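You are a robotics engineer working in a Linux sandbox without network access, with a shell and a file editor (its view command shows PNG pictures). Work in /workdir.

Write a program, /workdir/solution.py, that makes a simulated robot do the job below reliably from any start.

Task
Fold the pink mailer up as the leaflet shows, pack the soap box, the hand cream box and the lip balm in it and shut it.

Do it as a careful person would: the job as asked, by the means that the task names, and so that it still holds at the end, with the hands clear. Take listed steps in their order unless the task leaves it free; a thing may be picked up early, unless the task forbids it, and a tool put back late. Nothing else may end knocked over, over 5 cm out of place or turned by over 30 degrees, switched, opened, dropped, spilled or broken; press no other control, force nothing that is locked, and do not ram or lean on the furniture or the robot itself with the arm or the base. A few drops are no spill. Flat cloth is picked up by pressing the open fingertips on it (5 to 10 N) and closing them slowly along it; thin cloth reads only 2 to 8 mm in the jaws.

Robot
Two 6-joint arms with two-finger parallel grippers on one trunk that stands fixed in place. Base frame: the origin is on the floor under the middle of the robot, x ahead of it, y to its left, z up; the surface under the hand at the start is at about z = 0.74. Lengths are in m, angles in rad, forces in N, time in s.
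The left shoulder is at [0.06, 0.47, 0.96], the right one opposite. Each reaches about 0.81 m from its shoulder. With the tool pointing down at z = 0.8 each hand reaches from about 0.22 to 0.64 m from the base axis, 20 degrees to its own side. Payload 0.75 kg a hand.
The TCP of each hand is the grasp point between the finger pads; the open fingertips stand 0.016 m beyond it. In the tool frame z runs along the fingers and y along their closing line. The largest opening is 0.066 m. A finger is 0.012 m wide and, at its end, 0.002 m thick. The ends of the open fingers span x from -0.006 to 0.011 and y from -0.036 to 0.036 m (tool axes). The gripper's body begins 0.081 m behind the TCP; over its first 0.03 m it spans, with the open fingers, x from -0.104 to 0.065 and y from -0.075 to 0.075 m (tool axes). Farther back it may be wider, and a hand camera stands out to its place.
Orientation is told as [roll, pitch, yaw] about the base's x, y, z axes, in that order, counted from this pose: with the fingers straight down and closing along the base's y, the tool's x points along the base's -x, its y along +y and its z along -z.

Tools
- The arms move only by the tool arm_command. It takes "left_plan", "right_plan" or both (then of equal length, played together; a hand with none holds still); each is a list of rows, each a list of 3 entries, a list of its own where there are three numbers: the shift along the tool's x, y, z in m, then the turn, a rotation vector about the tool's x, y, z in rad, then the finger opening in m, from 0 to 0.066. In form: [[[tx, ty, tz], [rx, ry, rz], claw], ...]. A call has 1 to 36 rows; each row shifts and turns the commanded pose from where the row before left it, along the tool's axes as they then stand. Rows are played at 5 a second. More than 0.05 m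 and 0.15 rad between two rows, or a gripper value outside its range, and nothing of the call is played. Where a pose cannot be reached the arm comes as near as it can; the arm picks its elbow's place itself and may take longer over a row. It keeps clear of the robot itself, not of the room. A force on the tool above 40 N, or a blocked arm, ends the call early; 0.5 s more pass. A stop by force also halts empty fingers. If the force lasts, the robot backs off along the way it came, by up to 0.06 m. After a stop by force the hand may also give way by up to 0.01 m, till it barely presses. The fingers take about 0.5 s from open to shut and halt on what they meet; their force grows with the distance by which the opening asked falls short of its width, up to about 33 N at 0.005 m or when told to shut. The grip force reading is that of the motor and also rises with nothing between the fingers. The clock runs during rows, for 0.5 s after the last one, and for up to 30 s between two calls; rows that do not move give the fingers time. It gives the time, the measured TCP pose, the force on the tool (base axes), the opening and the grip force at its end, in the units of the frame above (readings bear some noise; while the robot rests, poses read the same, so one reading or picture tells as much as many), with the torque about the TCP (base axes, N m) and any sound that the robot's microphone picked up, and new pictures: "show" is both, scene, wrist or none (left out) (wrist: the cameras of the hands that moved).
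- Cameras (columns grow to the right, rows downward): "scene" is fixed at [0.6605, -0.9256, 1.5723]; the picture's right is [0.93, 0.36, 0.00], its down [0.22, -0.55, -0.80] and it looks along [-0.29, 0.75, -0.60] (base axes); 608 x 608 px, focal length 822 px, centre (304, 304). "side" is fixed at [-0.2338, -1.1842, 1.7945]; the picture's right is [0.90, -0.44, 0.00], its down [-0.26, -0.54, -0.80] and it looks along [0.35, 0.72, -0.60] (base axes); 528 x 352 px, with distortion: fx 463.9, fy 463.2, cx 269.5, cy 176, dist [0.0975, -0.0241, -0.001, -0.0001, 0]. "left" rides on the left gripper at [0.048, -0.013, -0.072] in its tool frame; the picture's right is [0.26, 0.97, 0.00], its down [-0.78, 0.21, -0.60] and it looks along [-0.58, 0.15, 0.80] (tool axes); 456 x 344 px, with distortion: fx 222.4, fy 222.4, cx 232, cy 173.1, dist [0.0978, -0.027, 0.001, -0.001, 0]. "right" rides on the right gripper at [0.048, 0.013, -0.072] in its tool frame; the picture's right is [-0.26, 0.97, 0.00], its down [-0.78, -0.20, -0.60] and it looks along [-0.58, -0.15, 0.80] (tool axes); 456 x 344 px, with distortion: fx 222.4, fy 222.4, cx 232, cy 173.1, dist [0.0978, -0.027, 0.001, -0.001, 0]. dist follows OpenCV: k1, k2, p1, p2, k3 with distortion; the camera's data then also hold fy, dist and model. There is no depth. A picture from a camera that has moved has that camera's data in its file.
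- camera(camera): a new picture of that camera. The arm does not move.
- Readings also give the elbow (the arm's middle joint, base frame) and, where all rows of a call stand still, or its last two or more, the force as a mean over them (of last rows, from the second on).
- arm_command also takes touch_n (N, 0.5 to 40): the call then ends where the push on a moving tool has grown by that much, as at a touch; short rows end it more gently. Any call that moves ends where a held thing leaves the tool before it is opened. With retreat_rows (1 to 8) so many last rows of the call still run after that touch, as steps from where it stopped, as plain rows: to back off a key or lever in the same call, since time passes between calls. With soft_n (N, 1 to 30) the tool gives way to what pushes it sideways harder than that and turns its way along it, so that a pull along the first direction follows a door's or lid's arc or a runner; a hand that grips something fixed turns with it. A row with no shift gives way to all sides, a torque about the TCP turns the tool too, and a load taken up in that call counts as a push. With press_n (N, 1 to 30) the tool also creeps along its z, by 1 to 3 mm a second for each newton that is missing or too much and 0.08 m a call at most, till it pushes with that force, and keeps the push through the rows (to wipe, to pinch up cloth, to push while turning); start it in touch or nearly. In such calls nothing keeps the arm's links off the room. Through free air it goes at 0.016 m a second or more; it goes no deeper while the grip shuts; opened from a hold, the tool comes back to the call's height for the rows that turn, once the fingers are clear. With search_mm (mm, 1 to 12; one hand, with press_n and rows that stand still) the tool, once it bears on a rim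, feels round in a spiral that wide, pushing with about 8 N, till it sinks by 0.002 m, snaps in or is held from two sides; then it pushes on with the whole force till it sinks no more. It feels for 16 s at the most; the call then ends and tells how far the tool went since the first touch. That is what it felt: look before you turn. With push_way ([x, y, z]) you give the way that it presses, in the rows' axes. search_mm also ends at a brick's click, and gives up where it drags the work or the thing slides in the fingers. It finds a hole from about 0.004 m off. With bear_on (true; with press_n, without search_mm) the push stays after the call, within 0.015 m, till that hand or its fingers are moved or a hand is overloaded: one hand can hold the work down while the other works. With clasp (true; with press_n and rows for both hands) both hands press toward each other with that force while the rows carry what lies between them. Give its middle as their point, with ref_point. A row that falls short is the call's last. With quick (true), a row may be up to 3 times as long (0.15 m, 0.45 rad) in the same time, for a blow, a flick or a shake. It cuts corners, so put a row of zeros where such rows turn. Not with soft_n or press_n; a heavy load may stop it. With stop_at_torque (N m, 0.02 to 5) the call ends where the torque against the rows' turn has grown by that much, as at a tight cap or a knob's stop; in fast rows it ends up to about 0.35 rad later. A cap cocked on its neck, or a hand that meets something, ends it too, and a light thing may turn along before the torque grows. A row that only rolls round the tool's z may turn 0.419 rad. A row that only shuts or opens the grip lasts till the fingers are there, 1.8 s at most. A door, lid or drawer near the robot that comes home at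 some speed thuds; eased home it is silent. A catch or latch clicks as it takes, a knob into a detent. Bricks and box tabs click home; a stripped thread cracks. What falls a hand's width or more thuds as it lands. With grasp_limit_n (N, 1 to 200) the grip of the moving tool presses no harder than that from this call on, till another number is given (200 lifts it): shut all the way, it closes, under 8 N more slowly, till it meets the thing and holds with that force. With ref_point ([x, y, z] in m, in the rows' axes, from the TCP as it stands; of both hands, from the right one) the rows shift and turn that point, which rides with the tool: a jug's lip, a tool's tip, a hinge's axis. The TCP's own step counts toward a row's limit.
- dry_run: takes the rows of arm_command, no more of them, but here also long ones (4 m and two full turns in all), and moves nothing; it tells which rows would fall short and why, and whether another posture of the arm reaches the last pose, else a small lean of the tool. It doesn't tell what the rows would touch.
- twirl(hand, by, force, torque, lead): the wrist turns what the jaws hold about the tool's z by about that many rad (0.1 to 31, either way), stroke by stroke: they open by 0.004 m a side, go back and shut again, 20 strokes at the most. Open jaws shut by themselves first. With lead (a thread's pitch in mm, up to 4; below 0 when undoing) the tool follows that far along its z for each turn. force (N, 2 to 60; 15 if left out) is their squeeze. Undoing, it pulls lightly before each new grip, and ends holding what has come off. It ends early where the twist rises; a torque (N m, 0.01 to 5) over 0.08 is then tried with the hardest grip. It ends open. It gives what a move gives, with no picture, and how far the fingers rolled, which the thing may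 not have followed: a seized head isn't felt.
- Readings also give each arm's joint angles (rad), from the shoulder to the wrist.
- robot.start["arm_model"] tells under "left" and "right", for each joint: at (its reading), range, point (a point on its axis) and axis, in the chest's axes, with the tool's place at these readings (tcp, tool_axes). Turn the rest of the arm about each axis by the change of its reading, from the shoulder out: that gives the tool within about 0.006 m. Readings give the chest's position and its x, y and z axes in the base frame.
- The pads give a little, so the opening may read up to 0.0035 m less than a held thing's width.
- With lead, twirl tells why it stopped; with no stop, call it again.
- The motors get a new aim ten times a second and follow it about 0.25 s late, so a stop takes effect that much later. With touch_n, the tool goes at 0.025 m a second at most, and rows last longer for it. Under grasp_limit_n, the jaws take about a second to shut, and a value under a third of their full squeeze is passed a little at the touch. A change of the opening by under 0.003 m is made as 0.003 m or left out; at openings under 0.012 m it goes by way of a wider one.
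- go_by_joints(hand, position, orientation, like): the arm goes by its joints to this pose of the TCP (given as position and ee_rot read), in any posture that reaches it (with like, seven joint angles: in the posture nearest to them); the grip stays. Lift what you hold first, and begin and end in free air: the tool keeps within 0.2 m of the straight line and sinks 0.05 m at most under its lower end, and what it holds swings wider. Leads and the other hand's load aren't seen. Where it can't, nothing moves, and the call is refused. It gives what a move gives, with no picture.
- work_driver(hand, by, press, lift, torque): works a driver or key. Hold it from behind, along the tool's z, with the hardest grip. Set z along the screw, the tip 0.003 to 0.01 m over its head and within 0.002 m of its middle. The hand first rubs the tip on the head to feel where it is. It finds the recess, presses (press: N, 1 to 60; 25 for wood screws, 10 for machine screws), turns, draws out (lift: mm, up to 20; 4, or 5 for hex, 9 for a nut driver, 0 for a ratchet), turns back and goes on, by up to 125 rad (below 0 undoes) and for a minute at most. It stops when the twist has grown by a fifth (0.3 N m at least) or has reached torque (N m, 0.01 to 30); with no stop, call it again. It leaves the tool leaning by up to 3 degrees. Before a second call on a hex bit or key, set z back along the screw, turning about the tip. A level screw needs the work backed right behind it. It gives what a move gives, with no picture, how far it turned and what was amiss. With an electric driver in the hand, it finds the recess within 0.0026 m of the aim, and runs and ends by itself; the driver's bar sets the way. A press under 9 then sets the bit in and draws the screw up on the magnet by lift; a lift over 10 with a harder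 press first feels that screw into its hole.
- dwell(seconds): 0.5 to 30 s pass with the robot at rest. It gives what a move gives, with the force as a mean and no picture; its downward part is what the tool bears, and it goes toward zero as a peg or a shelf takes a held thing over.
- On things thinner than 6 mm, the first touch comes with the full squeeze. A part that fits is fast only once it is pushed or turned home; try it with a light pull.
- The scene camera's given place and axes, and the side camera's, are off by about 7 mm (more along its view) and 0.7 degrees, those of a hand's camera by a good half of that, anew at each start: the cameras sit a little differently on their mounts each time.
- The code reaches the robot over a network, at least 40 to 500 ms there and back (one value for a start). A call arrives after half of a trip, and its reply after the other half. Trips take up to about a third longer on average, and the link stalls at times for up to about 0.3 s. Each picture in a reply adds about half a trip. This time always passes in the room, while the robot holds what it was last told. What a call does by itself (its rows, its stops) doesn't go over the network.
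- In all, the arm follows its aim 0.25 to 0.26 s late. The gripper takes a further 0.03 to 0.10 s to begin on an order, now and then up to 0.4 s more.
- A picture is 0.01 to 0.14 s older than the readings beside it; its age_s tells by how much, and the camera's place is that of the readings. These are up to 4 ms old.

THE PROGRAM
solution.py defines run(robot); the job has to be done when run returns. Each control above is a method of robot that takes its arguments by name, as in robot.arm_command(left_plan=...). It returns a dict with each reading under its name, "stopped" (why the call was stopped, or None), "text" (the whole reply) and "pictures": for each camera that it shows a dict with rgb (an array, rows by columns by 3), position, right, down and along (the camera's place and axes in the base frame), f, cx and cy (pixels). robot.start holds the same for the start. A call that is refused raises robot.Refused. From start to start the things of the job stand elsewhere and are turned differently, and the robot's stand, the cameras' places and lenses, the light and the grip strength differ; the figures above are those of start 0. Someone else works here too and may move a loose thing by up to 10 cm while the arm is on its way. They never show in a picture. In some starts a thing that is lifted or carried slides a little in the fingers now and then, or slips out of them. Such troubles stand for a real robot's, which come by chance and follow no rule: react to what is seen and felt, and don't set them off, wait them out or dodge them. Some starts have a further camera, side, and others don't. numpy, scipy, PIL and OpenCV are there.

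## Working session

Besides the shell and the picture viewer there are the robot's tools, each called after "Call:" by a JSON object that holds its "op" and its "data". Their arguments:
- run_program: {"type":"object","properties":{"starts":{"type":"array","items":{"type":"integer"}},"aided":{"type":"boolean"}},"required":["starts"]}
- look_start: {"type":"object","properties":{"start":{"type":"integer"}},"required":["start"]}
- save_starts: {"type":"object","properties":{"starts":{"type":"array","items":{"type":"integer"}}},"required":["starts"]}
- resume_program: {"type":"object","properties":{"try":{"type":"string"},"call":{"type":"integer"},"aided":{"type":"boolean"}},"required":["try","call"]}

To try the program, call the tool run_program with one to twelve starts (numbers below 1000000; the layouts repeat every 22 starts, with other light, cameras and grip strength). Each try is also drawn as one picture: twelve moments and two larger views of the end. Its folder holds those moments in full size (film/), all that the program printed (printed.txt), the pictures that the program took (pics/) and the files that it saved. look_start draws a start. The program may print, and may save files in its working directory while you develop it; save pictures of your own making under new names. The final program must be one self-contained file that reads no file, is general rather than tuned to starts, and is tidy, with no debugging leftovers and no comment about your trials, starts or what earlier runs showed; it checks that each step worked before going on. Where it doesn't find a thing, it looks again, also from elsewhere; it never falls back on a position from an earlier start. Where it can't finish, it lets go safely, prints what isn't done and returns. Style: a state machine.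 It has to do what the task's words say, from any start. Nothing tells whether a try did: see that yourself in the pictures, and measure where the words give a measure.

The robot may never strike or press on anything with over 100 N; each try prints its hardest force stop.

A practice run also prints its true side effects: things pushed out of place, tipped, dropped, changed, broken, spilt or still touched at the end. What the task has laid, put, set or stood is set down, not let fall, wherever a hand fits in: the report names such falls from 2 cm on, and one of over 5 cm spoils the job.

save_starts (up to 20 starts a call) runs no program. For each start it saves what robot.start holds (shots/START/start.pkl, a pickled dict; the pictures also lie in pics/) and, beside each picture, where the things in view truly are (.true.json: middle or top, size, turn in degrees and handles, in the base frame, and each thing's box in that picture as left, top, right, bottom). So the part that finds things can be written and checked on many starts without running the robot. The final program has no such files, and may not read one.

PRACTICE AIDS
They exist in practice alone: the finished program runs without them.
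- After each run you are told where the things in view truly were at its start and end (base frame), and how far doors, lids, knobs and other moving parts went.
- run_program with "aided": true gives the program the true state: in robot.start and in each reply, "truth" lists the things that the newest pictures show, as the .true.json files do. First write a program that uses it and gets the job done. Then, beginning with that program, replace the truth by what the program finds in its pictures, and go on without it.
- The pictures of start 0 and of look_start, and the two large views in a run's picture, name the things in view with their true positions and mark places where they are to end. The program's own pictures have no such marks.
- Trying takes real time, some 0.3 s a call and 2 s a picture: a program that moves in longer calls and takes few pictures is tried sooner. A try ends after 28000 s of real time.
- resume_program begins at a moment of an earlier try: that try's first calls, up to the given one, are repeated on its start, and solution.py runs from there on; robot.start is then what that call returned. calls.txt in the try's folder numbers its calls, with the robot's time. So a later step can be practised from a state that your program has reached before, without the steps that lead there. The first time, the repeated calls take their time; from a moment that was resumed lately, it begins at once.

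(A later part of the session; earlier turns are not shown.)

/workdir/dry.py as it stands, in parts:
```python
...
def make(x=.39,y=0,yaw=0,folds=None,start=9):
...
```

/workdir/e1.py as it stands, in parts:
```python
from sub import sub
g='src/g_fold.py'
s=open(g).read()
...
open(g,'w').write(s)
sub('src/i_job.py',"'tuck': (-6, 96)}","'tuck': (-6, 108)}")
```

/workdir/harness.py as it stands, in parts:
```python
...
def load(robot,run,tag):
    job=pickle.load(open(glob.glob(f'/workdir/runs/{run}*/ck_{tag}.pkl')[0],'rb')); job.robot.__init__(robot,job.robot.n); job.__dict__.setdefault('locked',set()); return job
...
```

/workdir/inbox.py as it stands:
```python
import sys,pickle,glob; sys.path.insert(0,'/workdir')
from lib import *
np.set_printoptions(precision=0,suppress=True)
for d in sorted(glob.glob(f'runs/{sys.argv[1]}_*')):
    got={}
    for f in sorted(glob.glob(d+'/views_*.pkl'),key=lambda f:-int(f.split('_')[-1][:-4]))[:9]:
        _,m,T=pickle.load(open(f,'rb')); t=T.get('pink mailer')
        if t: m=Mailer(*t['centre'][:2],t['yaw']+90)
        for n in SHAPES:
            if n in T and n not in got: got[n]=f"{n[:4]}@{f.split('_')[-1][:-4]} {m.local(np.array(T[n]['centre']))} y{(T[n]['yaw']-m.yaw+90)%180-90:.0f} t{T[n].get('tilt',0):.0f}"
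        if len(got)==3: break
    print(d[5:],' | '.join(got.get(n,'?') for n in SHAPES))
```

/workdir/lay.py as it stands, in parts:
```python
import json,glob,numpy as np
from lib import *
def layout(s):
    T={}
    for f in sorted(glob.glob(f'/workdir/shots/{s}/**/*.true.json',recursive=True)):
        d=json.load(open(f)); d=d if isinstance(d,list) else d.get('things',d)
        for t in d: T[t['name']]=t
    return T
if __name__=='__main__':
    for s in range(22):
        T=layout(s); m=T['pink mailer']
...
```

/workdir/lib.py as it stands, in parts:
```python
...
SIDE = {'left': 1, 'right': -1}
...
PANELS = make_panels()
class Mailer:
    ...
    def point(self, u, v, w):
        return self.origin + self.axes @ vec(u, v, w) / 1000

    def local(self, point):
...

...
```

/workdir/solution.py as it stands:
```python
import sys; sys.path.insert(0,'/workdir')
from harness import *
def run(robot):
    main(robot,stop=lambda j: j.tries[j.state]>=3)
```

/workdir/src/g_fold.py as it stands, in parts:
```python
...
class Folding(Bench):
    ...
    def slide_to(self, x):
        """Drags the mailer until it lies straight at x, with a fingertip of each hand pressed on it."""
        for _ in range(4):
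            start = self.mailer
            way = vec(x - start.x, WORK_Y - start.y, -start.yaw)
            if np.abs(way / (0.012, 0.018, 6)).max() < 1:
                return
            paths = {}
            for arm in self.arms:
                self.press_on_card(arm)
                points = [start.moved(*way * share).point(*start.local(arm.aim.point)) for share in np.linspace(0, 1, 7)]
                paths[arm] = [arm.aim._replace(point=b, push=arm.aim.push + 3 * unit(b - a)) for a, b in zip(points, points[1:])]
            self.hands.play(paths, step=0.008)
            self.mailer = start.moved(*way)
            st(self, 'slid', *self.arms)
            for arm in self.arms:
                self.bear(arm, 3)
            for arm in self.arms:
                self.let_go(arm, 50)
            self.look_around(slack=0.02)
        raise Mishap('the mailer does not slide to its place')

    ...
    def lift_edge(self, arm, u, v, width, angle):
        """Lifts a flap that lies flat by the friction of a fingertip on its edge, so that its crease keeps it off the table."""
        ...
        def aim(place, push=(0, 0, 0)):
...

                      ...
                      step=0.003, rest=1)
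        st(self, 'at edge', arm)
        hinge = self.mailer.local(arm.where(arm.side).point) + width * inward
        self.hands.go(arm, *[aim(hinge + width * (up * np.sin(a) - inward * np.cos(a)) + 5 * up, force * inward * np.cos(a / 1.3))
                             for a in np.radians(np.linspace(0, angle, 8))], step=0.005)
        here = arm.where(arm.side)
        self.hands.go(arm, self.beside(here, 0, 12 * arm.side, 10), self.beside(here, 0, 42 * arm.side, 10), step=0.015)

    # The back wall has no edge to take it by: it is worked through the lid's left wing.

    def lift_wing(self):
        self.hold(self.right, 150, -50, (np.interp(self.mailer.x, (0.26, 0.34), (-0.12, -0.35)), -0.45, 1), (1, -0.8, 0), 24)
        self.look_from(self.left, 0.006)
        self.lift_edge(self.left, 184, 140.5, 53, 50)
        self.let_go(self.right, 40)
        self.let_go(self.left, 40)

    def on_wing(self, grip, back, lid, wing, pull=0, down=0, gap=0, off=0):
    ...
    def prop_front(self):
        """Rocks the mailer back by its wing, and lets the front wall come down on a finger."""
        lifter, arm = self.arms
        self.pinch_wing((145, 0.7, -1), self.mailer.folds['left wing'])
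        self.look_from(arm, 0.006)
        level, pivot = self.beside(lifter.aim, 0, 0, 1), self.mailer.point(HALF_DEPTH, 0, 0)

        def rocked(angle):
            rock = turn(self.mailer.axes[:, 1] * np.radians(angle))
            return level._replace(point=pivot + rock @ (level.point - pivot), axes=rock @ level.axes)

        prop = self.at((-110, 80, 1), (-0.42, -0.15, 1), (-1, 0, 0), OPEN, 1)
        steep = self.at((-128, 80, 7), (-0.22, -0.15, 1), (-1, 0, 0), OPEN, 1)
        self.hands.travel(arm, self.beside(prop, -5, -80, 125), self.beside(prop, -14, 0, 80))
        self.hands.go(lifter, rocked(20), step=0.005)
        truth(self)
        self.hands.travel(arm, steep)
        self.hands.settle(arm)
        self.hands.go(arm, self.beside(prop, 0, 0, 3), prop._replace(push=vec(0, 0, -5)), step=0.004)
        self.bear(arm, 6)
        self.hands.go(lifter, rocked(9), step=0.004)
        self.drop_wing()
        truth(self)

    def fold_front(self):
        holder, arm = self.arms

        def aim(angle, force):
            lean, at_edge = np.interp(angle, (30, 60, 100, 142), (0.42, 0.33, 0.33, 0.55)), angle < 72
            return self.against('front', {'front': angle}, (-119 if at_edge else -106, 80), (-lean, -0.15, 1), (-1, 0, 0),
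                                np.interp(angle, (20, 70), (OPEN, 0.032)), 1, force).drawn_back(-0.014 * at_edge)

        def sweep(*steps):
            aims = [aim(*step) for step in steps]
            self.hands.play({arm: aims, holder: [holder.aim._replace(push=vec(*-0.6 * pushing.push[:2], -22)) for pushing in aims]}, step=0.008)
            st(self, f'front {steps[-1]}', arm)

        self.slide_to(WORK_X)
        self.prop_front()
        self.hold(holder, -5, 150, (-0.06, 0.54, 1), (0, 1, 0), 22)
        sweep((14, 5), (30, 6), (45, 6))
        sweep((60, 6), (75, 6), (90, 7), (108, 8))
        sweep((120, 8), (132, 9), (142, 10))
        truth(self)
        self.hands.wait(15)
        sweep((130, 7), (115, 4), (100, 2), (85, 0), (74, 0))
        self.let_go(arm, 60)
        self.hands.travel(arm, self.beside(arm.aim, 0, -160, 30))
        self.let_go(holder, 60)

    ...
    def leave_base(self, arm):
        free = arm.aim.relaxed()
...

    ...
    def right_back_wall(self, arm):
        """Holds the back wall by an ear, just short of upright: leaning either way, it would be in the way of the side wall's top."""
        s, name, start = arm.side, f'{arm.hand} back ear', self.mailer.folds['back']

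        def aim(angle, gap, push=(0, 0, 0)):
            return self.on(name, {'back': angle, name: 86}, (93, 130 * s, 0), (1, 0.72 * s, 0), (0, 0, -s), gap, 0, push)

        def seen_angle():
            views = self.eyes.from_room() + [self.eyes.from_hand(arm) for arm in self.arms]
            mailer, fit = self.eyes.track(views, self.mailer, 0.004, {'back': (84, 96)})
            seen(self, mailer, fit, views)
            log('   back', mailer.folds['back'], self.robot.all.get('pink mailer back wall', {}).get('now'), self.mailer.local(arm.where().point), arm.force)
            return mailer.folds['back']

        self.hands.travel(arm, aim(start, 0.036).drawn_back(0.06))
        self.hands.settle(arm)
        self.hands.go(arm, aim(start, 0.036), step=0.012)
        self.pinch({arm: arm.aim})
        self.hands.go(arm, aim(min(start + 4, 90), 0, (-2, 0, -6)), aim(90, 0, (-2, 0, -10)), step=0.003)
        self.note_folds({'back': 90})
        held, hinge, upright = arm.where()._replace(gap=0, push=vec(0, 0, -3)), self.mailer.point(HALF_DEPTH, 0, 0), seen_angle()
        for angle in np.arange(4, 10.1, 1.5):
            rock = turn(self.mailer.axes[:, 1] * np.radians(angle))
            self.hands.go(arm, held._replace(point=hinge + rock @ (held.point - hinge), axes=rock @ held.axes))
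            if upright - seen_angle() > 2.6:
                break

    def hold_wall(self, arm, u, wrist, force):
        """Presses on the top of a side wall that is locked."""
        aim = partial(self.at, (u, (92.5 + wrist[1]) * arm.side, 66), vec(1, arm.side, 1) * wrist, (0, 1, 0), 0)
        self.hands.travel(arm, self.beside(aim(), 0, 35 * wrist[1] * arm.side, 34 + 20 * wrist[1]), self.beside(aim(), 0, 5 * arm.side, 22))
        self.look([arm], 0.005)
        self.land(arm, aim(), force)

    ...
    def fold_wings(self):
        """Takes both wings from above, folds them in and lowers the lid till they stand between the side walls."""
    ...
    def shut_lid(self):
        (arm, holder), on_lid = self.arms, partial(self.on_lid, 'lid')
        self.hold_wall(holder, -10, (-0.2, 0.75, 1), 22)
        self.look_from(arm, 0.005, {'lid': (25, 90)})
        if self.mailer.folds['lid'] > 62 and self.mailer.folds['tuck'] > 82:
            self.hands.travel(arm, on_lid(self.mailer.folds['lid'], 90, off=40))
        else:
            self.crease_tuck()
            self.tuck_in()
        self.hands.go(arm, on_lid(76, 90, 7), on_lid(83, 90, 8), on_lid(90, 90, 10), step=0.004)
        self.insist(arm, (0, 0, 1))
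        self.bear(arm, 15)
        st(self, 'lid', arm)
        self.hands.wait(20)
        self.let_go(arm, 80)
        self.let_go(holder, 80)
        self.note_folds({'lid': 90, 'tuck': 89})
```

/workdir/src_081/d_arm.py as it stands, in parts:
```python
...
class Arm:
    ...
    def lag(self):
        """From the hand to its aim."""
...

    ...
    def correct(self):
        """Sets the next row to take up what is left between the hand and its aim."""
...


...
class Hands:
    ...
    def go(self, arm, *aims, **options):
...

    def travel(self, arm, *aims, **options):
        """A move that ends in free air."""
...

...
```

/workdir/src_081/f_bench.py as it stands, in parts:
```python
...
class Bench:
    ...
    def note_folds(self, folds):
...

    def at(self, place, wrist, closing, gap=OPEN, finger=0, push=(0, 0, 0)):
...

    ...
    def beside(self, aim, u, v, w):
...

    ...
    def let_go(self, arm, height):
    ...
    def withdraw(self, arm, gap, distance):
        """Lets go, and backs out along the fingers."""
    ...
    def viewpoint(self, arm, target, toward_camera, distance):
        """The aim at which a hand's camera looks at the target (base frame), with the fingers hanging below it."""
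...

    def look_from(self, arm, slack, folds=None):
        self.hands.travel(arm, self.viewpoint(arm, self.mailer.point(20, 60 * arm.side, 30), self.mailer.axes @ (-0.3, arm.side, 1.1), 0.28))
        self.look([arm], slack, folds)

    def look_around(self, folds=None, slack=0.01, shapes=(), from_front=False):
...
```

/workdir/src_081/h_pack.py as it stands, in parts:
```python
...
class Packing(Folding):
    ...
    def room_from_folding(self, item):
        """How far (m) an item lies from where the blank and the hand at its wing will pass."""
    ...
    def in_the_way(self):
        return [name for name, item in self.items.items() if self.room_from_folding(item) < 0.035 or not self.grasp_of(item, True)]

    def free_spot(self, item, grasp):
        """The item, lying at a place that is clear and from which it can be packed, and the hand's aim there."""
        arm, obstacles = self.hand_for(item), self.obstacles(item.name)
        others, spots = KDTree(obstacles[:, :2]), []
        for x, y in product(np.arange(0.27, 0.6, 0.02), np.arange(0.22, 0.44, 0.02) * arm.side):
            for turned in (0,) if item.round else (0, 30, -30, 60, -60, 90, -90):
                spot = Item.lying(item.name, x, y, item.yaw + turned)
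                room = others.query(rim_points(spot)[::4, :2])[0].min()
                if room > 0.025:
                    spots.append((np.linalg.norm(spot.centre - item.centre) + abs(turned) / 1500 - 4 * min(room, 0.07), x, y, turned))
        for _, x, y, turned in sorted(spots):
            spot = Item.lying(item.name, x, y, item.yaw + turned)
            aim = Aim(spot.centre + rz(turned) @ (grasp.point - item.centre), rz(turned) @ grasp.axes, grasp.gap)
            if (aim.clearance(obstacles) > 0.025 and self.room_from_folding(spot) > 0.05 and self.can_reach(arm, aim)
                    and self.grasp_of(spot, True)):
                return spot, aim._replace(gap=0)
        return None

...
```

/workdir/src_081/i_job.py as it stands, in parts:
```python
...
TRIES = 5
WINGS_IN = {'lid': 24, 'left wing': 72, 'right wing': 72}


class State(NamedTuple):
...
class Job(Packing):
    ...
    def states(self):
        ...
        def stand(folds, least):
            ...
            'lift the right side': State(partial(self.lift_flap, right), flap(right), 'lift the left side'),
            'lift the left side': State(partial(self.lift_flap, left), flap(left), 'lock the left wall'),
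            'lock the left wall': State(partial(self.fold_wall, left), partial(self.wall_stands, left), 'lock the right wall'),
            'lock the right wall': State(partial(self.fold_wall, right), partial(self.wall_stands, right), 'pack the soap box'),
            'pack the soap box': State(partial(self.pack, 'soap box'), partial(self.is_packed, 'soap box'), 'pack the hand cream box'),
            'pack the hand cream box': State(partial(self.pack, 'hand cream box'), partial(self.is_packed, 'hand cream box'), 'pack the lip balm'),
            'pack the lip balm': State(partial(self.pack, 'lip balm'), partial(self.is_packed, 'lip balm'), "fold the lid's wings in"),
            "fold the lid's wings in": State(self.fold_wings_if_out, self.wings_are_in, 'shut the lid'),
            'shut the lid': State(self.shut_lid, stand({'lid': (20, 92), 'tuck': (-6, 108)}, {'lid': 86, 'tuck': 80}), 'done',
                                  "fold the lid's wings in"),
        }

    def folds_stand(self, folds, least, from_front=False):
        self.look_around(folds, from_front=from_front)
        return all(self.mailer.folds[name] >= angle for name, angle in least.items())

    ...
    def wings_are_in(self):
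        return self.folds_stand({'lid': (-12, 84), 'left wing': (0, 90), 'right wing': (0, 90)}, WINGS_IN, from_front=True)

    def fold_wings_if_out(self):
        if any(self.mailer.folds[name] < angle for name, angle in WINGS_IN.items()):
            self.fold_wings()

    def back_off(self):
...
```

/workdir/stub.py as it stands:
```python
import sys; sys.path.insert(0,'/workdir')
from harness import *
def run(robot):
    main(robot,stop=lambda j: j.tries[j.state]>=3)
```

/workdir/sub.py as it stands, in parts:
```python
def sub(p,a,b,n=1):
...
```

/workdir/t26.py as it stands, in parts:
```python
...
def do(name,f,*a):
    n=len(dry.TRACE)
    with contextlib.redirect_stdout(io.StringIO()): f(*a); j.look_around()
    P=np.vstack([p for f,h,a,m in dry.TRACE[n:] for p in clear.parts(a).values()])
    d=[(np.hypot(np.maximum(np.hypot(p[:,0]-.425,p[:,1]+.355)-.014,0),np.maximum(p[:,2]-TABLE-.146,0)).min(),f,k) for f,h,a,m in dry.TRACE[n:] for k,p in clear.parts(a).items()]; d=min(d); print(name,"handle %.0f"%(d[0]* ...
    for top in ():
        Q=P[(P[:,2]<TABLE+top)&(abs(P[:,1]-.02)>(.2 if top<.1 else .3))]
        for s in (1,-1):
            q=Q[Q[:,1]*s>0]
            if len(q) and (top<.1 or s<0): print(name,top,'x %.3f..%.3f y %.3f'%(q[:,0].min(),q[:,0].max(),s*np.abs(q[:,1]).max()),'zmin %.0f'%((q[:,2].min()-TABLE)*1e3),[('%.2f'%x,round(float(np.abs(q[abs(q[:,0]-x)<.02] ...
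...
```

```bash
cd /workdir && python - <<'E'
import pickle,glob,json,lib
for d in ('060_start7','079_start16','0*_start1','0*_start19'):
    for f in glob.glob(f'runs/{d}/views_*.pkl')[:12]:
        try: T=pickle.load(open(f,'rb'))[2]
        except Exception: continue
        if 'caddy handle' in T: print(d,T['caddy handle']['centre']); break
E
grep -l "caddy handle" shots/{1,7,19}/pics/*.true.json | head; sed -i 's/p\[:,0\]-.425/p[:,0]-.325/' t26.py; python t26.py | awk '$3<70'
```

```text
079_start16 [0.375, -0.405, 0.812]
ears handle 50 ('fold_ear', 'wrist')
wall handle 38 ('raise_flap', 'rail')
```

```bash
cd /workdir && cat > e2.py <<'E'
from sub import sub
sub('src/d_arm.py','''        for _ in range(4):
            if np.linalg.norm(arm.lag()) < tolerance:
                break
            arm.correct()
            self.go(arm, arm.aim)
''','''        force = arm.force
        for _ in range(4):
            if np.linalg.norm(arm.lag()) < tolerance or np.linalg.norm(arm.force - force) > 10 or np.linalg.norm(arm.force) > 18:
                break
            arm.correct()
            self.go(arm, arm.aim)
''')
sub('src/g_fold.py','''        self.let_go(arm, 80)
        self.let_go(holder, 80)
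        self.note_folds({'lid': 90''','''        self.withdraw(holder, 0, 0.08)
        self.let_go(arm, 80)
        self.note_folds({'lid': 90''')
sub('src/g_fold.py','(92.5 + wrist[1])','(92.5 + 2 * wrist[1])')
sub('src/g_fold.py','if upright - seen_angle() > 2.6:','if seen_angle() < min(upright, 92.5) - 2.6:')
sub('src/g_fold.py','prop = self.at((-110, 80, 1)','prop = self.at((-105, 80, 1)')
sub('src/g_fold.py','self.beside(prop, -5, -80, 125), self.beside(prop, -14, 0, 80))','self.beside(prop, -10, -80, 125), self.beside(prop, -19, 0, 80))')
sub('src/g_fold.py','sweep((14, 5), (30, 6), (45, 6))','sweep((19, 5), (32, 6), (45, 6))')
sub('src/f_bench.py','''    def look_from(self, arm, slack, folds=None):
        self.hands.travel(arm, self.viewpoint(arm, self.mailer.point(20, 60 * arm.side, 30), self.mailer.axes @ (-0.3, arm.side, 1.1), 0.28))
''','''    def look_from(self, arm, slack, folds=None, slope=1.1):
        self.hands.travel(arm, self.viewpoint(arm, self.mailer.point(20, 60 * arm.side, 30), self.mailer.axes @ (-0.3, arm.side, slope), 0.28))
''')
sub('src/i_job.py','''State(self.shut_lid, stand({'lid': (20, 92), 'tuck': (-6, 108)}, {'lid': 86, 'tuck': 80}), 'done',
                                  "fold the lid's wings in"),''','''State(self.shut_lid, self.lid_is_shut, 'done', "fold the lid's wings in"),''')
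sub('src/i_job.py','''        return self.folds_stand({'lid': (-12, 84), 'left wing': (0, 90), 'right wing': (0, 90)}, WINGS_IN, from_front=True)

    def fold_wings_if_out(self):
        if any(self.mailer.folds[name] < angle for name, angle in WINGS_IN.items()):
            self.fold_wings()
''','''        self.look_around({'lid': (-12, 90), 'left wing': (0, 90), 'right wing': (0, 90)}, from_front=True)
        return not self.wings_out()

    def wings_out(self):
        lid, wing = self.mailer.folds['lid'], min(self.mailer.folds[f'{hand} wing'] for hand in SIDE)
        return lid < 24 or wing < (72 if lid < 62 else 35)

    def fold_wings_if_out(self):
        if self.wings_out():
            self.fold_wings()

    def lid_is_shut(self):
        self.look_around({'lid': (20, 92), 'tuck': (-6, 108)})
        if self.mailer.folds['lid'] > 75:
            self.look_from(self.left, 0.003, {'lid': (75, 95)}, slope=0.55)
        return self.mailer.folds['lid'] > 86 and self.mailer.folds['tuck'] > 75
''')
sub('src/i_job.py','''WINGS_IN = {'lid': 24, 'left wing': 72, 'right wing': 72}
''','')
sub('src/i_job.py','''    def folds_stand(self, folds, least, from_front=False):
        self.look_around(folds, from_front=from_front)
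''','''    def folds_stand(self, folds, least):
        self.look_around(folds)
''')
sub('src/h_pack.py','self.room_from_folding(item) < 0.035','self.room_from_folding(item) < 0.045')
sub('src/h_pack.py','self.room_from_folding(spot) > 0.05 ','self.room_from_folding(spot) > 0.055 ')
sub('src/g_fold.py','''        self.look_from(arm, 0.006)
        self.lift_edge(arm, 0, 228.5 * arm.side, 130, 45)
        self.let_go(arm, 40)
        self.leave_base(holder)
''','''        self.look_from(arm, 0.006)
        self.lift_panel(arm, f'{arm.hand} outer', 0, 228.5 * arm.side, 130, 45)
        self.leave_base(holder)
''')
sub('src/g_fold.py','''        self.lift_edge(self.left, 184, 140.5, 53, 50)
        self.let_go(self.right, 40)
        self.let_go(self.left, 40)
''','''        self.lift_panel(self.left, 'left wing', 184, 140.5, 53, 50)
        self.let_go(self.right, 40)
''')
sub('src/g_fold.py','''    # The back wall has no edge''','''    def lift_panel(self, arm, name, *edge):
        for _ in range(3):
            self.lift_edge(arm, *edge)
            self.let_go(arm, 40)
            self.look_from(arm, 0.006, {name: (0, 48)})
            if self.mailer.folds[name] > 8:
                break

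    # The back wall has no edge''')
E
python e2.py; python build.py; cat > t28.py <<'E'
import dry,clear,sys
from lay import *
dry.VERB=1; dry.LIMIT=40
j=dry.make(.402,.02,0,dict.fromkeys(PANELS,90)); j.far=.6; clear.FOOT[0]=.57
j.look_around(); 
for s in(.55,.45): j.look_from(j.left,.003,slope=s); print(j.mailer.local(j.left.aim.point))
E
python t28.py | tail -4
```

```text
look_from:1062 l  [ 26.   9. 125.  36.  33. -90.]  
[-26. 221. 102.]
look_from:1062 l  [  24.   11.  129.   50.   30. -107.]  
[-28. 226.  88.]
```

```bash
cd /workdir
cp stub.py solution.py
```

```text
(no output)
```

Call:
{"op": "run_program", "data": {"starts": [23,26,29,30,31,32,33,34,36,37,39,41], "aided": true}}

```text
start 23: the program ran to its end; ended at 1303 s after 753 calls; force stops 0; side effects: none; picture: runs/083_start23/film.png
truly, at the start (base frame, m): pink mailer middle [0.324, 0.023, 0.741], turned -86.0 degrees; soap box middle [0.33, -0.261, 0.748], turned -8.0 degrees; pink mailer inside top [0.328, 0.023, 0.743], turned -86.0 degrees; hand cream box middle [0.449, -0.359, 0.748], turned -97.0 degrees; lip balm middle [0.584, 0.282, 0.748], turned -57.0 degrees; pink mailer left outer wall middle [0.315, 0.152, 0.741], turned to -0.0 degrees (shut 90.0, open 0.0); pink mailer left back ear middle [0.402, 0.149, 0.741], turned to 0.0 degrees (shut 90.0, open 0.0); pink mailer back wall middle [0.412, 0.029, 0.741], turned to -0.0 degrees (shut 90.0, open 0.0); pink mailer left wall top middle [0.312, 0.187, 0.741], turned to 0.0 degrees (shut 90.0, open 0.0); pink mailer left front ear middle [0.229, 0.136, 0.741], turned to -0.0 degrees (shut 90.0, open 0.0); pink mailer front wall middle [0.237, 0.016, 0.741], turned to 0.0 degrees (shut 90.0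, open 0.0); pink mailer left inner wall middle [0.309, 0.221, 0.741], turned to 0.0 degrees (shut 90.0, open 0.0); pink mailer left lid wing middle [0.49, 0.145, 0.741], turned to 0.0 degrees (shut 90.0, open 0.0); pink mailer lid middle [0.498, 0.035, 0.741], turned to -0.0 degrees (shut 90.0, open 0.0); pink mailer right inner wall middle [0.339, -0.176, 0.741], turned to 0.0 degrees (shut 90.0, open 0.0); caddy handle middle [0.375, -0.455, 0.812], turned 180.0 degrees
truly, at the end (base frame, m): caddy handle middle [0.375, -0.455, 0.812], turned 180.0 degrees; pink mailer left wall top middle [0.4, 0.117, 0.805], turned to 88.1 degrees (shut 90.0, open 0.0); pink mailer left outer wall middle [0.4, 0.12, 0.773], turned to 89.6 degrees (shut 90.0, open 0.0); pink mailer left lid wing middle [0.401, 0.109, 0.779], turned to 89.0 degrees (shut 90.0, open 0.0); pink mailer left inner wall middle [0.4, 0.113, 0.774], turned to 91.3 degrees (shut 90.0, open 0.0); pink mailer right wall top middle [0.395, -0.074, 0.804], turned to 94.9 degrees (shut 90.0, open 0.0); pink mailer right outer wall middle [0.395, -0.077, 0.773], turned to 89.6 degrees (shut 90.0, open 0.0); orange bottle middle [0.455, -0.515, 0.782], turned -90.0 degrees; pink mailer right lid wing middle [0.397, -0.066, 0.779], turned to 89.0 degrees (shut 90.0, open 0.0); purple cap middle [0.345, -0.535, 0.754], turned 180.0 degrees; pink mailer right inner wall middle [0.395, -0.07, 0.773], turned to 84.4 degrees (shut 90.0, open 0.0); pink mailer lid middle [0.398, 0.022, 0.802], turned to 91.5 degrees (shut 90.0, open 0.0); pink mailer front wall middle [0.341, 0.023, 0.773], turned to 89.4 degrees (shut 90.0, open 0.0); pink mailer back wall middle [0.453, 0.02, 0.773], turned to 90.9 degrees (shut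 90.0, open 0.0); purple bottle middle [0.455, -0.59, 0.782], turned -90.0 degrees; green cap middle [0.345, -0.605, 0.754], turned 180.0 degrees
truly, parts that move: pink mailer left outer wall turns from 90 (shut) to 0 (open) degrees: -0 at the start, -4.2 to 90.4 on the way, 89.6 at the end; pink mailer left back ear turns from 90 (shut) to 0 (open) degrees: 0 at the start, -12.7 to 131.3 on the way, 89.5 at the end; pink mailer back wall turns from 90 (shut) to 0 (open) degrees: -0 at the start, -0 to 116.3 on the way, 90.9 at the end; pink mailer left wall top turns from 90 (shut) to 0 (open) degrees: 0 at the start, -0.2 to 99.2 on the way, 88.1 at the end; pink mailer left front ear turns from 90 (shut) to 0 (open) degrees: -0 at the start, -27.8 to 148.5 on the way, 89.5 at the end; pink mailer front wall turns from 90 (shut) to 0 (open) degrees: 0 at the start, 0 to 148.1 on the way, 89.4 at the end; pink mailer left inner wall turns from 90 (shut) to 0 (open) degrees: 0 at the start, 0 to 110 on the way, 91.3 at the end; pink mailer left lid wing turns from 90 (shut) to 0 (open) degrees: 0 at the start, -3.3 to 91.5 on the way, 89 at the end
fold the left ears: stopped in row 1 (left hand): the arm was blocked; the commanded pose is now the measured one
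lock the right wall: a fingertip slid off the card

start 26: the program ran to its end; ended at 1233 s after 728 calls; force stops 0; side effects: none; picture: runs/083_start26/film.png
truly, at the start (base frame, m): pink mailer middle [0.327, 0.015, 0.741], turned -116.0 degrees; soap box middle [0.546, -0.252, 0.748], turned -73.0 degrees; pink mailer inside top [0.33, 0.013, 0.743], turned -116.0 degrees; hand cream box middle [0.352, -0.261, 0.748], turned 92.0 degrees; lip balm middle [0.573, 0.244, 0.748], turned -38.0 degrees; pink mailer right back ear middle [0.352, -0.131, 0.741], turned to 0.0 degrees (shut 90.0, open 0.0); pink mailer right lid wing middle [0.436, -0.161, 0.741], turned to 0.0 degrees (shut 90.0, open 0.0); pink mailer left outer wall middle [0.383, 0.132, 0.741], turned to -0.0 degrees (shut 90.0, open 0.0); pink mailer left front ear middle [0.301, 0.16, 0.741], turned to -0.0 degrees (shut 90.0, open 0.0); pink mailer left wall top middle [0.399, 0.163, 0.741], turned to 0.0 degrees (shut 90.0, open 0.0); caddy handle middle [0.375, -0.405, 0.812], turned 180.0 degrees; pink mailer right wall top middle [0.255, -0.134, 0.741], turned to 0.0 degrees (shut 90.0, open 0.0); pink mailer right outer wall middle [0.27, -0.102, 0.741], turned to -0.0 degrees (shut 90.0, open 0.0); pink mailer right inner wall middle [0.24, -0.165, 0.741], turned to 0.0 degrees (shut 90.0, open 0.0); pink mailer left inner wall middle [0.414, 0.194, 0.741], turned to 0.0 degrees (shut 90.0, open 0.0); pink mailer front wall middle [0.248, 0.053, 0.741], turned to 0.0 degrees (shut 90.0, open 0.0)
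truly, at the end (base frame, m): pink mailer middle [0.418, 0.027, 0.741], turned -89.0 degrees; soap box middle [0.546, -0.252, 0.748], turned -73.0 degrees; pink mailer inside top [0.422, 0.027, 0.743], turned -89.0 degrees; hand cream box middle [0.308, -0.319, 0.748], turned 60.0 degrees; pink mailer left lid wing middle [0.478, 0.138, 0.86], turned to 10.5 degrees (shut 90.0, open 0.0); pink mailer right lid wing middle [0.487, -0.082, 0.859], turned to 0.5 degrees (shut 90.0, open 0.0); pink mailer left wall top middle [0.416, 0.122, 0.804], turned to 94.2 degrees (shut 90.0, open 0.0); pink mailer right wall top middle [0.42, -0.068, 0.805], turned to 88.1 degrees (shut 90.0, open 0.0); pink mailer tuck flap middle [0.5, 0.029, 0.94], turned to 0.0 degrees (shut 90.0, open 0.0); pink mailer left outer wall middle [0.416, 0.126, 0.773], turned to 89.6 degrees (shut 90.0, open 0.0); pink mailer right outer wall middle [0.42, -0.071, 0.773], turned to 89.6 degrees (shut 90.0, open 0.0); pink mailer right inner wall middle [0.42, -0.064, 0.774], turned to 91.2 degrees (shut 90.0, open 0.0); pink mailer left inner wall middle [0.416, 0.118, 0.773], turned to 85.2 degrees (shut 90.0, open 0.0); pink mailer right front ear middle [0.389, -0.069, 0.771], turned to 89.5 degrees (shut 90.0, open 0.0); pink mailer left back ear middle [0.448, 0.123, 0.772], turned to 89.5 degrees (shut 90.0, open 0.0); pink mailer left front ear middle [0.385, 0.121, 0.771], turned to 89.5 degrees (shut 90.0, open 0.0)
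truly, parts that move: pink mailer right back ear turns from 90 (shut) to 0 (open) degrees: 0 at the start, -1 to 134.6 on the way, 89.5 at the end; pink mailer right lid wing turns from 90 (shut) to 0 (open) degrees: 0 at the start, 0 to 0.6 on the way, 0.5 at the end; pink mailer left outer wall turns from 90 (shut) to 0 (open) degrees: -0 at the start, -3 to 90.4 on the way, 89.6 at the end; pink mailer left front ear turns from 90 (shut) to 0 (open) degrees: -0 at the start, -23.3 to 148.7 on the way, 89.5 at the end; pink mailer left wall top turns from 90 (shut) to 0 (open) degrees: 0 at the start, 0 to 99 on the way, 94.2 at the end; pink mailer right wall top turns from 90 (shut) to 0 (open) degrees: 0 at the start, 0 to 89.8 on the way, 88.1 at the end; pink mailer right outer wall turns from 90 (shut) to 0 (open) degrees: -0 at the start, -0 to 90.4 on the way, 89.6 at the end; pink mailer right inner wall turns from 90 (shut) to 0 (open) degrees: 0 at the start, -0.1 to 110.6 on the way, 91.2 at the end

start 29: the program ran to its end; ended at 1612 s after 851 calls; force stops 0; side effects: none; picture: runs/083_start29/film.png
truly, at the start (base frame, m): pink mailer middle [0.304, 0.03, 0.741], turned -102.0 degrees; soap box middle [0.313, -0.315, 0.748], turned 43.0 degrees; pink mailer inside top [0.308, 0.029, 0.743], turned -102.0 degrees; hand cream box middle [0.394, -0.226, 0.748], turned 86.0 degrees; lip balm middle [0.484, 0.231, 0.748], turned -93.0 degrees; caddy handle middle [0.375, -0.405, 0.812], turned 180.0 degrees; pink mailer right back ear middle [0.363, -0.106, 0.741], turned to 0.0 degrees (shut 90.0, open 0.0); pink mailer right inner wall middle [0.261, -0.165, 0.741], turned to 0.0 degrees (shut 90.0, open 0.0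); pink mailer right wall top middle [0.269, -0.131, 0.741], turned to 0.0 degrees (shut 90.0, open 0.0); pink mailer right lid wing middle [0.451, -0.116, 0.741], turned to 0.0 degrees (shut 90.0, open 0.0); pink mailer right outer wall middle [0.276, -0.097, 0.741], turned to -0.0 degrees (shut 90.0, open 0.0); pink mailer left outer wall middle [0.332, 0.157, 0.741], turned to -0.0 degrees (shut 90.0, open 0.0); pink mailer left wall top middle [0.34, 0.191, 0.741], turned to 0.0 degrees (shut 90.0, open 0.0); pink mailer left back ear middle [0.415, 0.128, 0.741], turned to 0.0 degrees (shut 90.0, open 0.0); pink mailer left front ear middle [0.246, 0.165, 0.741], turned to -0.0 degrees (shut 90.0, open 0.0); pink mailer left inner wall middle [0.347, 0.224, 0.741], turned to 0.0 degrees (shut 90.0, open 0.0)
truly, at the end (base frame, m): pink mailer middle [0.41, 0.012, 0.741], turned -97.0 degrees; pink mailer right wall top middle [0.398, -0.083, 0.804], turned to 94.4 degrees (shut 90.0, open 0.0); pink mailer left wall top middle [0.422, 0.106, 0.805], turned to 87.8 degrees (shut 90.0, open 0.0); pink mailer right lid wing middle [0.394, -0.075, 0.803], turned to 88.0 degrees (shut 90.0, open 0.0); pink mailer left lid wing middle [0.416, 0.099, 0.803], turned to 88.5 degrees (shut 90.0, open 0.0); pink mailer tuck flap middle [0.338, 0.021, 0.831], turned to 47.7 degrees (shut 90.0, open 0.0); pink mailer right outer wall middle [0.397, -0.086, 0.773], turned to 89.6 degrees (shut 90.0, open 0.0); pink mailer lid middle [0.413, 0.011, 0.824], turned to 67.7 degrees (shut 90.0, open 0.0); pink mailer left outer wall middle [0.422, 0.109, 0.773], turned to 89.6 degrees (shut 90.0, open 0.0); pink mailer front wall middle [0.354, 0.019, 0.773], turned to 91.1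 degrees (shut 90.0, open 0.0); pink mailer back wall middle [0.465, 0.005, 0.773], turned to 91.2 degrees (shut 90.0, open 0.0); caddy handle middle [0.375, -0.405, 0.812], turned 180.0 degrees; orange bottle middle [0.455, -0.465, 0.782], turned -90.0 degrees; mailer leaflet middle [0.754, 0.075, 0.873], turned -89.0 degrees; purple cap middle [0.345, -0.485, 0.754], turned 180.0 degrees
truly, parts that move: pink mailer right back ear turns from 90 (shut) to 0 (open) degrees: 0 at the start, -1.2 to 133.8 on the way, 89.5 at the end; pink mailer right inner wall turns from 90 (shut) to 0 (open) degrees: 0 at the start, -0.1 to 106.1 on the way, 85.9 at the end; pink mailer right wall top turns from 90 (shut) to 0 (open) degrees: 0 at the start, 0 to 99.3 on the way, 94.4 at the end; pink mailer right lid wing turns from 90 (shut) to 0 (open) degrees: 0 at the start, 0 to 91.3 on the way, 88 at the end; pink mailer right outer wall turns from 90 (shut) to 0 (open) degrees: -0 at the start, -0 to 90.4 on the way, 89.6 at the end; pink mailer left outer wall turns from 90 (shut) to 0 (open) degrees: -0 at the start, -4.8 to 90.4 on the way, 89.6 at the end; pink mailer left wall top turns from 90 (shut) to 0 (open) degrees: 0 at the start, 0 to 94.1 on the way, 87.8 at the end; pink mailer left back ear turns from 90 (shut) to 0 (open) degrees: 0 at the start, -8 to 135.2 on the way, 89.5 at the end
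lock the right wall: a fingertip slid off the card

start 30: the program ran to its end; ended at 1516 s after 793 calls; force stops 0; side effects: none; picture: runs/083_start30/film.png
truly, at the start (base frame, m): pink mailer middle [0.278, -0.046, 0.741], turned -74.0 degrees; soap box middle [0.308, -0.387, 0.748], turned -9.0 degrees; pink mailer inside top [0.282, -0.045, 0.743], turned -74.0 degrees; hand cream box middle [0.403, -0.319, 0.748], turned -75.0 degrees; lip balm middle [0.343, 0.384, 0.748], turned 117.0 degrees; caddy handle middle [0.325, -0.455, 0.812], turned -180.0 degrees; pink mailer left back ear middle [0.329, 0.093, 0.741], turned to 0.0 degrees (shut 90.0, open 0.0); pink mailer left lid wing middle [0.417, 0.107, 0.741], turned to 0.0 degrees (shut 90.0, open 0.0); pink mailer left outer wall middle [0.243, 0.08, 0.741], turned to -0.0 degrees (shut 90.0, open 0.0); pink mailer back wall middle [0.363, -0.022, 0.741], turned to -0.0 degrees (shut 90.0, open 0.0); pink mailer right inner wall middle [0.331, -0.238, 0.741], turned to 0.0 degrees (shut 90.0, open 0.0); pink mailer left wall top middle [0.233, 0.113, 0.741], turned to 0.0 degrees (shut 90.0, open 0.0); orange bottle middle [0.405, -0.515, 0.782], turned -90.0 degrees; pink mailer lid middle [0.446, 0.001, 0.741], turned to -0.0 degrees (shut 90.0, open 0.0); pink mailer left inner wall middle [0.224, 0.146, 0.741], turned to 0.0 degrees (shut 90.0, open 0.0); pink mailer right wall top middle [0.322, -0.205, 0.741], turned to 0.0 degrees (shut 90.0, open 0.0)
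truly, at the end (base frame, m): caddy handle middle [0.325, -0.455, 0.812], turned -180.0 degrees; pink mailer left wall top middle [0.41, 0.103, 0.804], turned to 93.6 degrees (shut 90.0, open 0.0); pink mailer right wall top middle [0.398, -0.087, 0.804], turned to 94.5 degrees (shut 90.0, open 0.0); pink mailer left outer wall middle [0.41, 0.106, 0.773], turned to 89.6 degrees (shut 90.0, open 0.0); pink mailer right outer wall middle [0.398, -0.091, 0.773], turned to 89.6 degrees (shut 90.0, open 0.0); pink mailer left lid wing middle [0.411, 0.095, 0.779], turned to 89.0 degrees (shut 90.0, open 0.0); pink mailer left inner wall middle [0.41, 0.099, 0.773], turned to 85.7 degrees (shut 90.0, open 0.0); pink mailer right lid wing middle [0.4, -0.08, 0.779], turned to 88.2 degrees (shut 90.0, open 0.0); pink mailer right inner wall middle [0.398, -0.084, 0.773], turned to 85.6 degrees (shut 90.0, open 0.0); orange bottle middle [0.405, -0.515, 0.782], turned -90.0 degrees; purple cap middle [0.295, -0.535, 0.754], turned -180.0 degrees; pink mailer lid middle [0.405, 0.007, 0.802], turned to 91.5 degrees (shut 90.0, open 0.0); pink mailer front wall middle [0.347, 0.011, 0.773], turned to 89.4 degrees (shut 90.0, open 0.0); purple bottle middle [0.405, -0.59, 0.782], turned -90.0 degrees; green cap middle [0.295, -0.605, 0.754], turned -180.0 degrees; pink mailer back wall middle [0.46, 0.004, 0.773], turned to 90.9 degrees (shut 90.0, open 0.0)
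truly, parts that move: pink mailer left back ear turns from 90 (shut) to 0 (open) degrees: 0 at the start, -12.3 to 131.7 on the way, 89.5 at the end; pink mailer left lid wing turns from 90 (shut) to 0 (open) degrees: 0 at the start, -1.3 to 90.2 on the way, 89 at the end; pink mailer left outer wall turns from 90 (shut) to 0 (open) degrees: -0 at the start, -2.8 to 90.4 on the way, 89.6 at the end; pink mailer back wall turns from 90 (shut) to 0 (open) degrees: -0 at the start, -0 to 117 on the way, 90.9 at the end; pink mailer right inner wall turns from 90 (shut) to 0 (open) degrees: 0 at the start, 0 to 106.7 on the way, 85.6 at the end; pink mailer left wall top turns from 90 (shut) to 0 (open) degrees: 0 at the start, -0.5 to 99.1 on the way, 93.6 at the end; pink mailer lid turns from 90 (shut) to 0 (open) degrees: -0 at the start, -23 to 91.5 on the way, 91.5 at the end; pink mailer left inner wall turns from 90 (shut) to 0 (open) degrees: 0 at the start, 0 to 109 on the way, 85.7 at the end

start 31: the program ran to its end; ended at 1465 s after 827 calls; force stops 0; side effects: none; picture: runs/083_start31/film.png
truly, at the start (base frame, m): pink mailer middle [0.342, 0.004, 0.741], turned -90.0 degrees; soap box middle [0.456, -0.199, 0.748], turned -177.0 degrees; pink mailer inside top [0.346, 0.005, 0.743], turned -90.0 degrees; hand cream box middle [0.344, -0.295, 0.748], turned 63.0 degrees; lip balm middle [0.6, 0.242, 0.748], turned 17.0 degrees; caddy handle middle [0.375, -0.405, 0.812], turned -180.0 degrees; pink mailer right inner wall middle [0.344, -0.195, 0.741], turned to 0.0 degrees (shut 90.0, open 0.0); pink mailer right wall top middle [0.343, -0.16, 0.741], turned to 0.0 degrees (shut 90.0, open 0.0); pink mailer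 right outer wall middle [0.343, -0.126, 0.741], turned to -0.0 degrees (shut 90.0, open 0.0); pink mailer right back ear middle [0.43, -0.115, 0.741], turned to 0.0 degrees (shut 90.0, open 0.0); pink mailer right front ear middle [0.256, -0.116, 0.741], turned to -0.0 degrees (shut 90.0, open 0.0); pink mailer right lid wing middle [0.518, -0.105, 0.741], turned to 0.0 degrees (shut 90.0, open 0.0); pink mailer left outer wall middle [0.342, 0.134, 0.741], turned to -0.0 degrees (shut 90.0, open 0.0); pink mailer left wall top middle [0.341, 0.169, 0.741], turned to 0.0 degrees (shut 90.0, open 0.0); pink mailer left front ear middle [0.255, 0.124, 0.741], turned to -0.0 degrees (shut 90.0, open 0.0); orange bottle middle [0.455, -0.465, 0.782], turned -90.0 degrees
truly, at the end (base frame, m): caddy handle middle [0.375, -0.405, 0.812], turned -180.0 degrees; pink mailer left wall top middle [0.419, 0.114, 0.804], turned to 93.6 degrees (shut 90.0, open 0.0); purple cap middle [0.345, -0.485, 0.754], turned -180.0 degrees; orange bottle middle [0.455, -0.465, 0.782], turned -90.0 degrees; pink mailer right wall top middle [0.42, -0.077, 0.804], turned to 94.8 degrees (shut 90.0, open 0.0); pink mailer left outer wall middle [0.419, 0.117, 0.773], turned to 89.6 degrees (shut 90.0, open 0.0); pink mailer left lid wing middle [0.42, 0.106, 0.779], turned to 89.0 degrees (shut 90.0, open 0.0); pink mailer left inner wall middle [0.419, 0.11, 0.773], turned to 85.7 degrees (shut 90.0, open 0.0); pink mailer right outer wall middle [0.42, -0.08, 0.773], turned to 89.6 degrees (shut 90.0, open 0.0); pink mailer right lid wing middle [0.421, -0.069, 0.779], turned to 88.3 degrees (shut 90.0, open 0.0); pink mailer right inner wall middle [0.42, -0.073, 0.773], turned to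 85.2 degrees (shut 90.0, open 0.0); green cap middle [0.345, -0.555, 0.754], turned -180.0 degrees; purple bottle middle [0.455, -0.54, 0.782], turned -90.0 degrees; pink mailer lid middle [0.42, 0.019, 0.802], turned to 91.5 degrees (shut 90.0, open 0.0); pink mailer front wall middle [0.363, 0.018, 0.773], turned to 89.4 degrees (shut 90.0, open 0.0); pink mailer tuck flap middle [0.366, 0.018, 0.772], turned to 88.1 degrees (shut 90.0, open 0.0)
truly, parts that move: pink mailer right inner wall turns from 90 (shut) to 0 (open) degrees: 0 at the start, -1.6 to 108.1 on the way, 85.2 at the end; pink mailer right wall top turns from 90 (shut) to 0 (open) degrees: 0 at the start, 0 to 99.2 on the way, 94.8 at the end; pink mailer right outer wall turns from 90 (shut) to 0 (open) degrees: -0 at the start, -0 to 90.4 on the way, 89.6 at the end; pink mailer right back ear turns from 90 (shut) to 0 (open) degrees: 0 at the start, -1.1 to 132 on the way, 89.5 at the end; pink mailer right front ear turns from 90 (shut) to 0 (open) degrees: -0 at the start, -25.1 to 142.5 on the way, 89.5 at the end; pink mailer right lid wing turns from 90 (shut) to 0 (open) degrees: 0 at the start, 0 to 91.1 on the way, 88.3 at the end; pink mailer left outer wall turns from 90 (shut) to 0 (open) degrees: -0 at the start, -3.3 to 90.4 on the way, 89.6 at the end; pink mailer left wall top turns from 90 (shut) to 0 (open) degrees: 0 at the start, -0.1 to 99.3 on the way, 93.6 at the end
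make room: the fingers missed the hand cream box
pack the soap box: an item slipped out of the fingers

start 32: the program ran to its end; ended at 1522 s after 869 calls; force stops 1, the hardest at 40 N; side effects: none; picture: runs/083_start32/film.png
truly, at the start (base frame, m): pink mailer middle [0.366, -0.082, 0.741], turned -68.0 degrees; soap box middle [0.434, -0.366, 0.748], turned -6.0 degrees; pink mailer inside top [0.37, -0.081, 0.743], turned -68.0 degrees; hand cream box middle [0.559, -0.224, 0.748], turned -140.0 degrees; lip balm middle [0.571, 0.208, 0.748], turned -119.0 degrees; pink mailer left wall top middle [0.304, 0.071, 0.741], turned to 0.0 degrees (shut 90.0, open 0.0); pink mailer left outer wall middle [0.317, 0.039, 0.741], turned to -0.0 degrees (shut 90.0, open 0.0); pink mailer left back ear middle [0.401, 0.062, 0.741], turned to 0.0 degrees (shut 90.0, open 0.0); pink mailer left inner wall middle [0.291, 0.103, 0.741], turned to 0.0 degrees (shut 90.0, open 0.0); pink mailer left front ear middle [0.241, -0.003, 0.741], turned to -0.0 degrees (shut 90.0, open 0.0); pink mailer left lid wing middle [0.487, 0.086, 0.741], turned to 0.0 degrees (shut 90.0, open 0.0); pink mailer back wall middle [0.448, -0.049, 0.741], turned to -0.0 degrees (shut 90.0, open 0.0); pink mailer right front ear middle [0.33, -0.226, 0.741], turned to -0.0 degrees (shut 90.0, open 0.0); pink mailer right outer wall middle [0.415, -0.203, 0.741], turned to -0.0 degrees (shut 90.0, open 0.0); pink mailer right wall top middle [0.428, -0.235, 0.741], turned to 0.0 degrees (shut 90.0, open 0.0); pink mailer right inner wall middle [0.44, -0.267, 0.741], turned to 0.0 degrees (shut 90.0, open 0.0)
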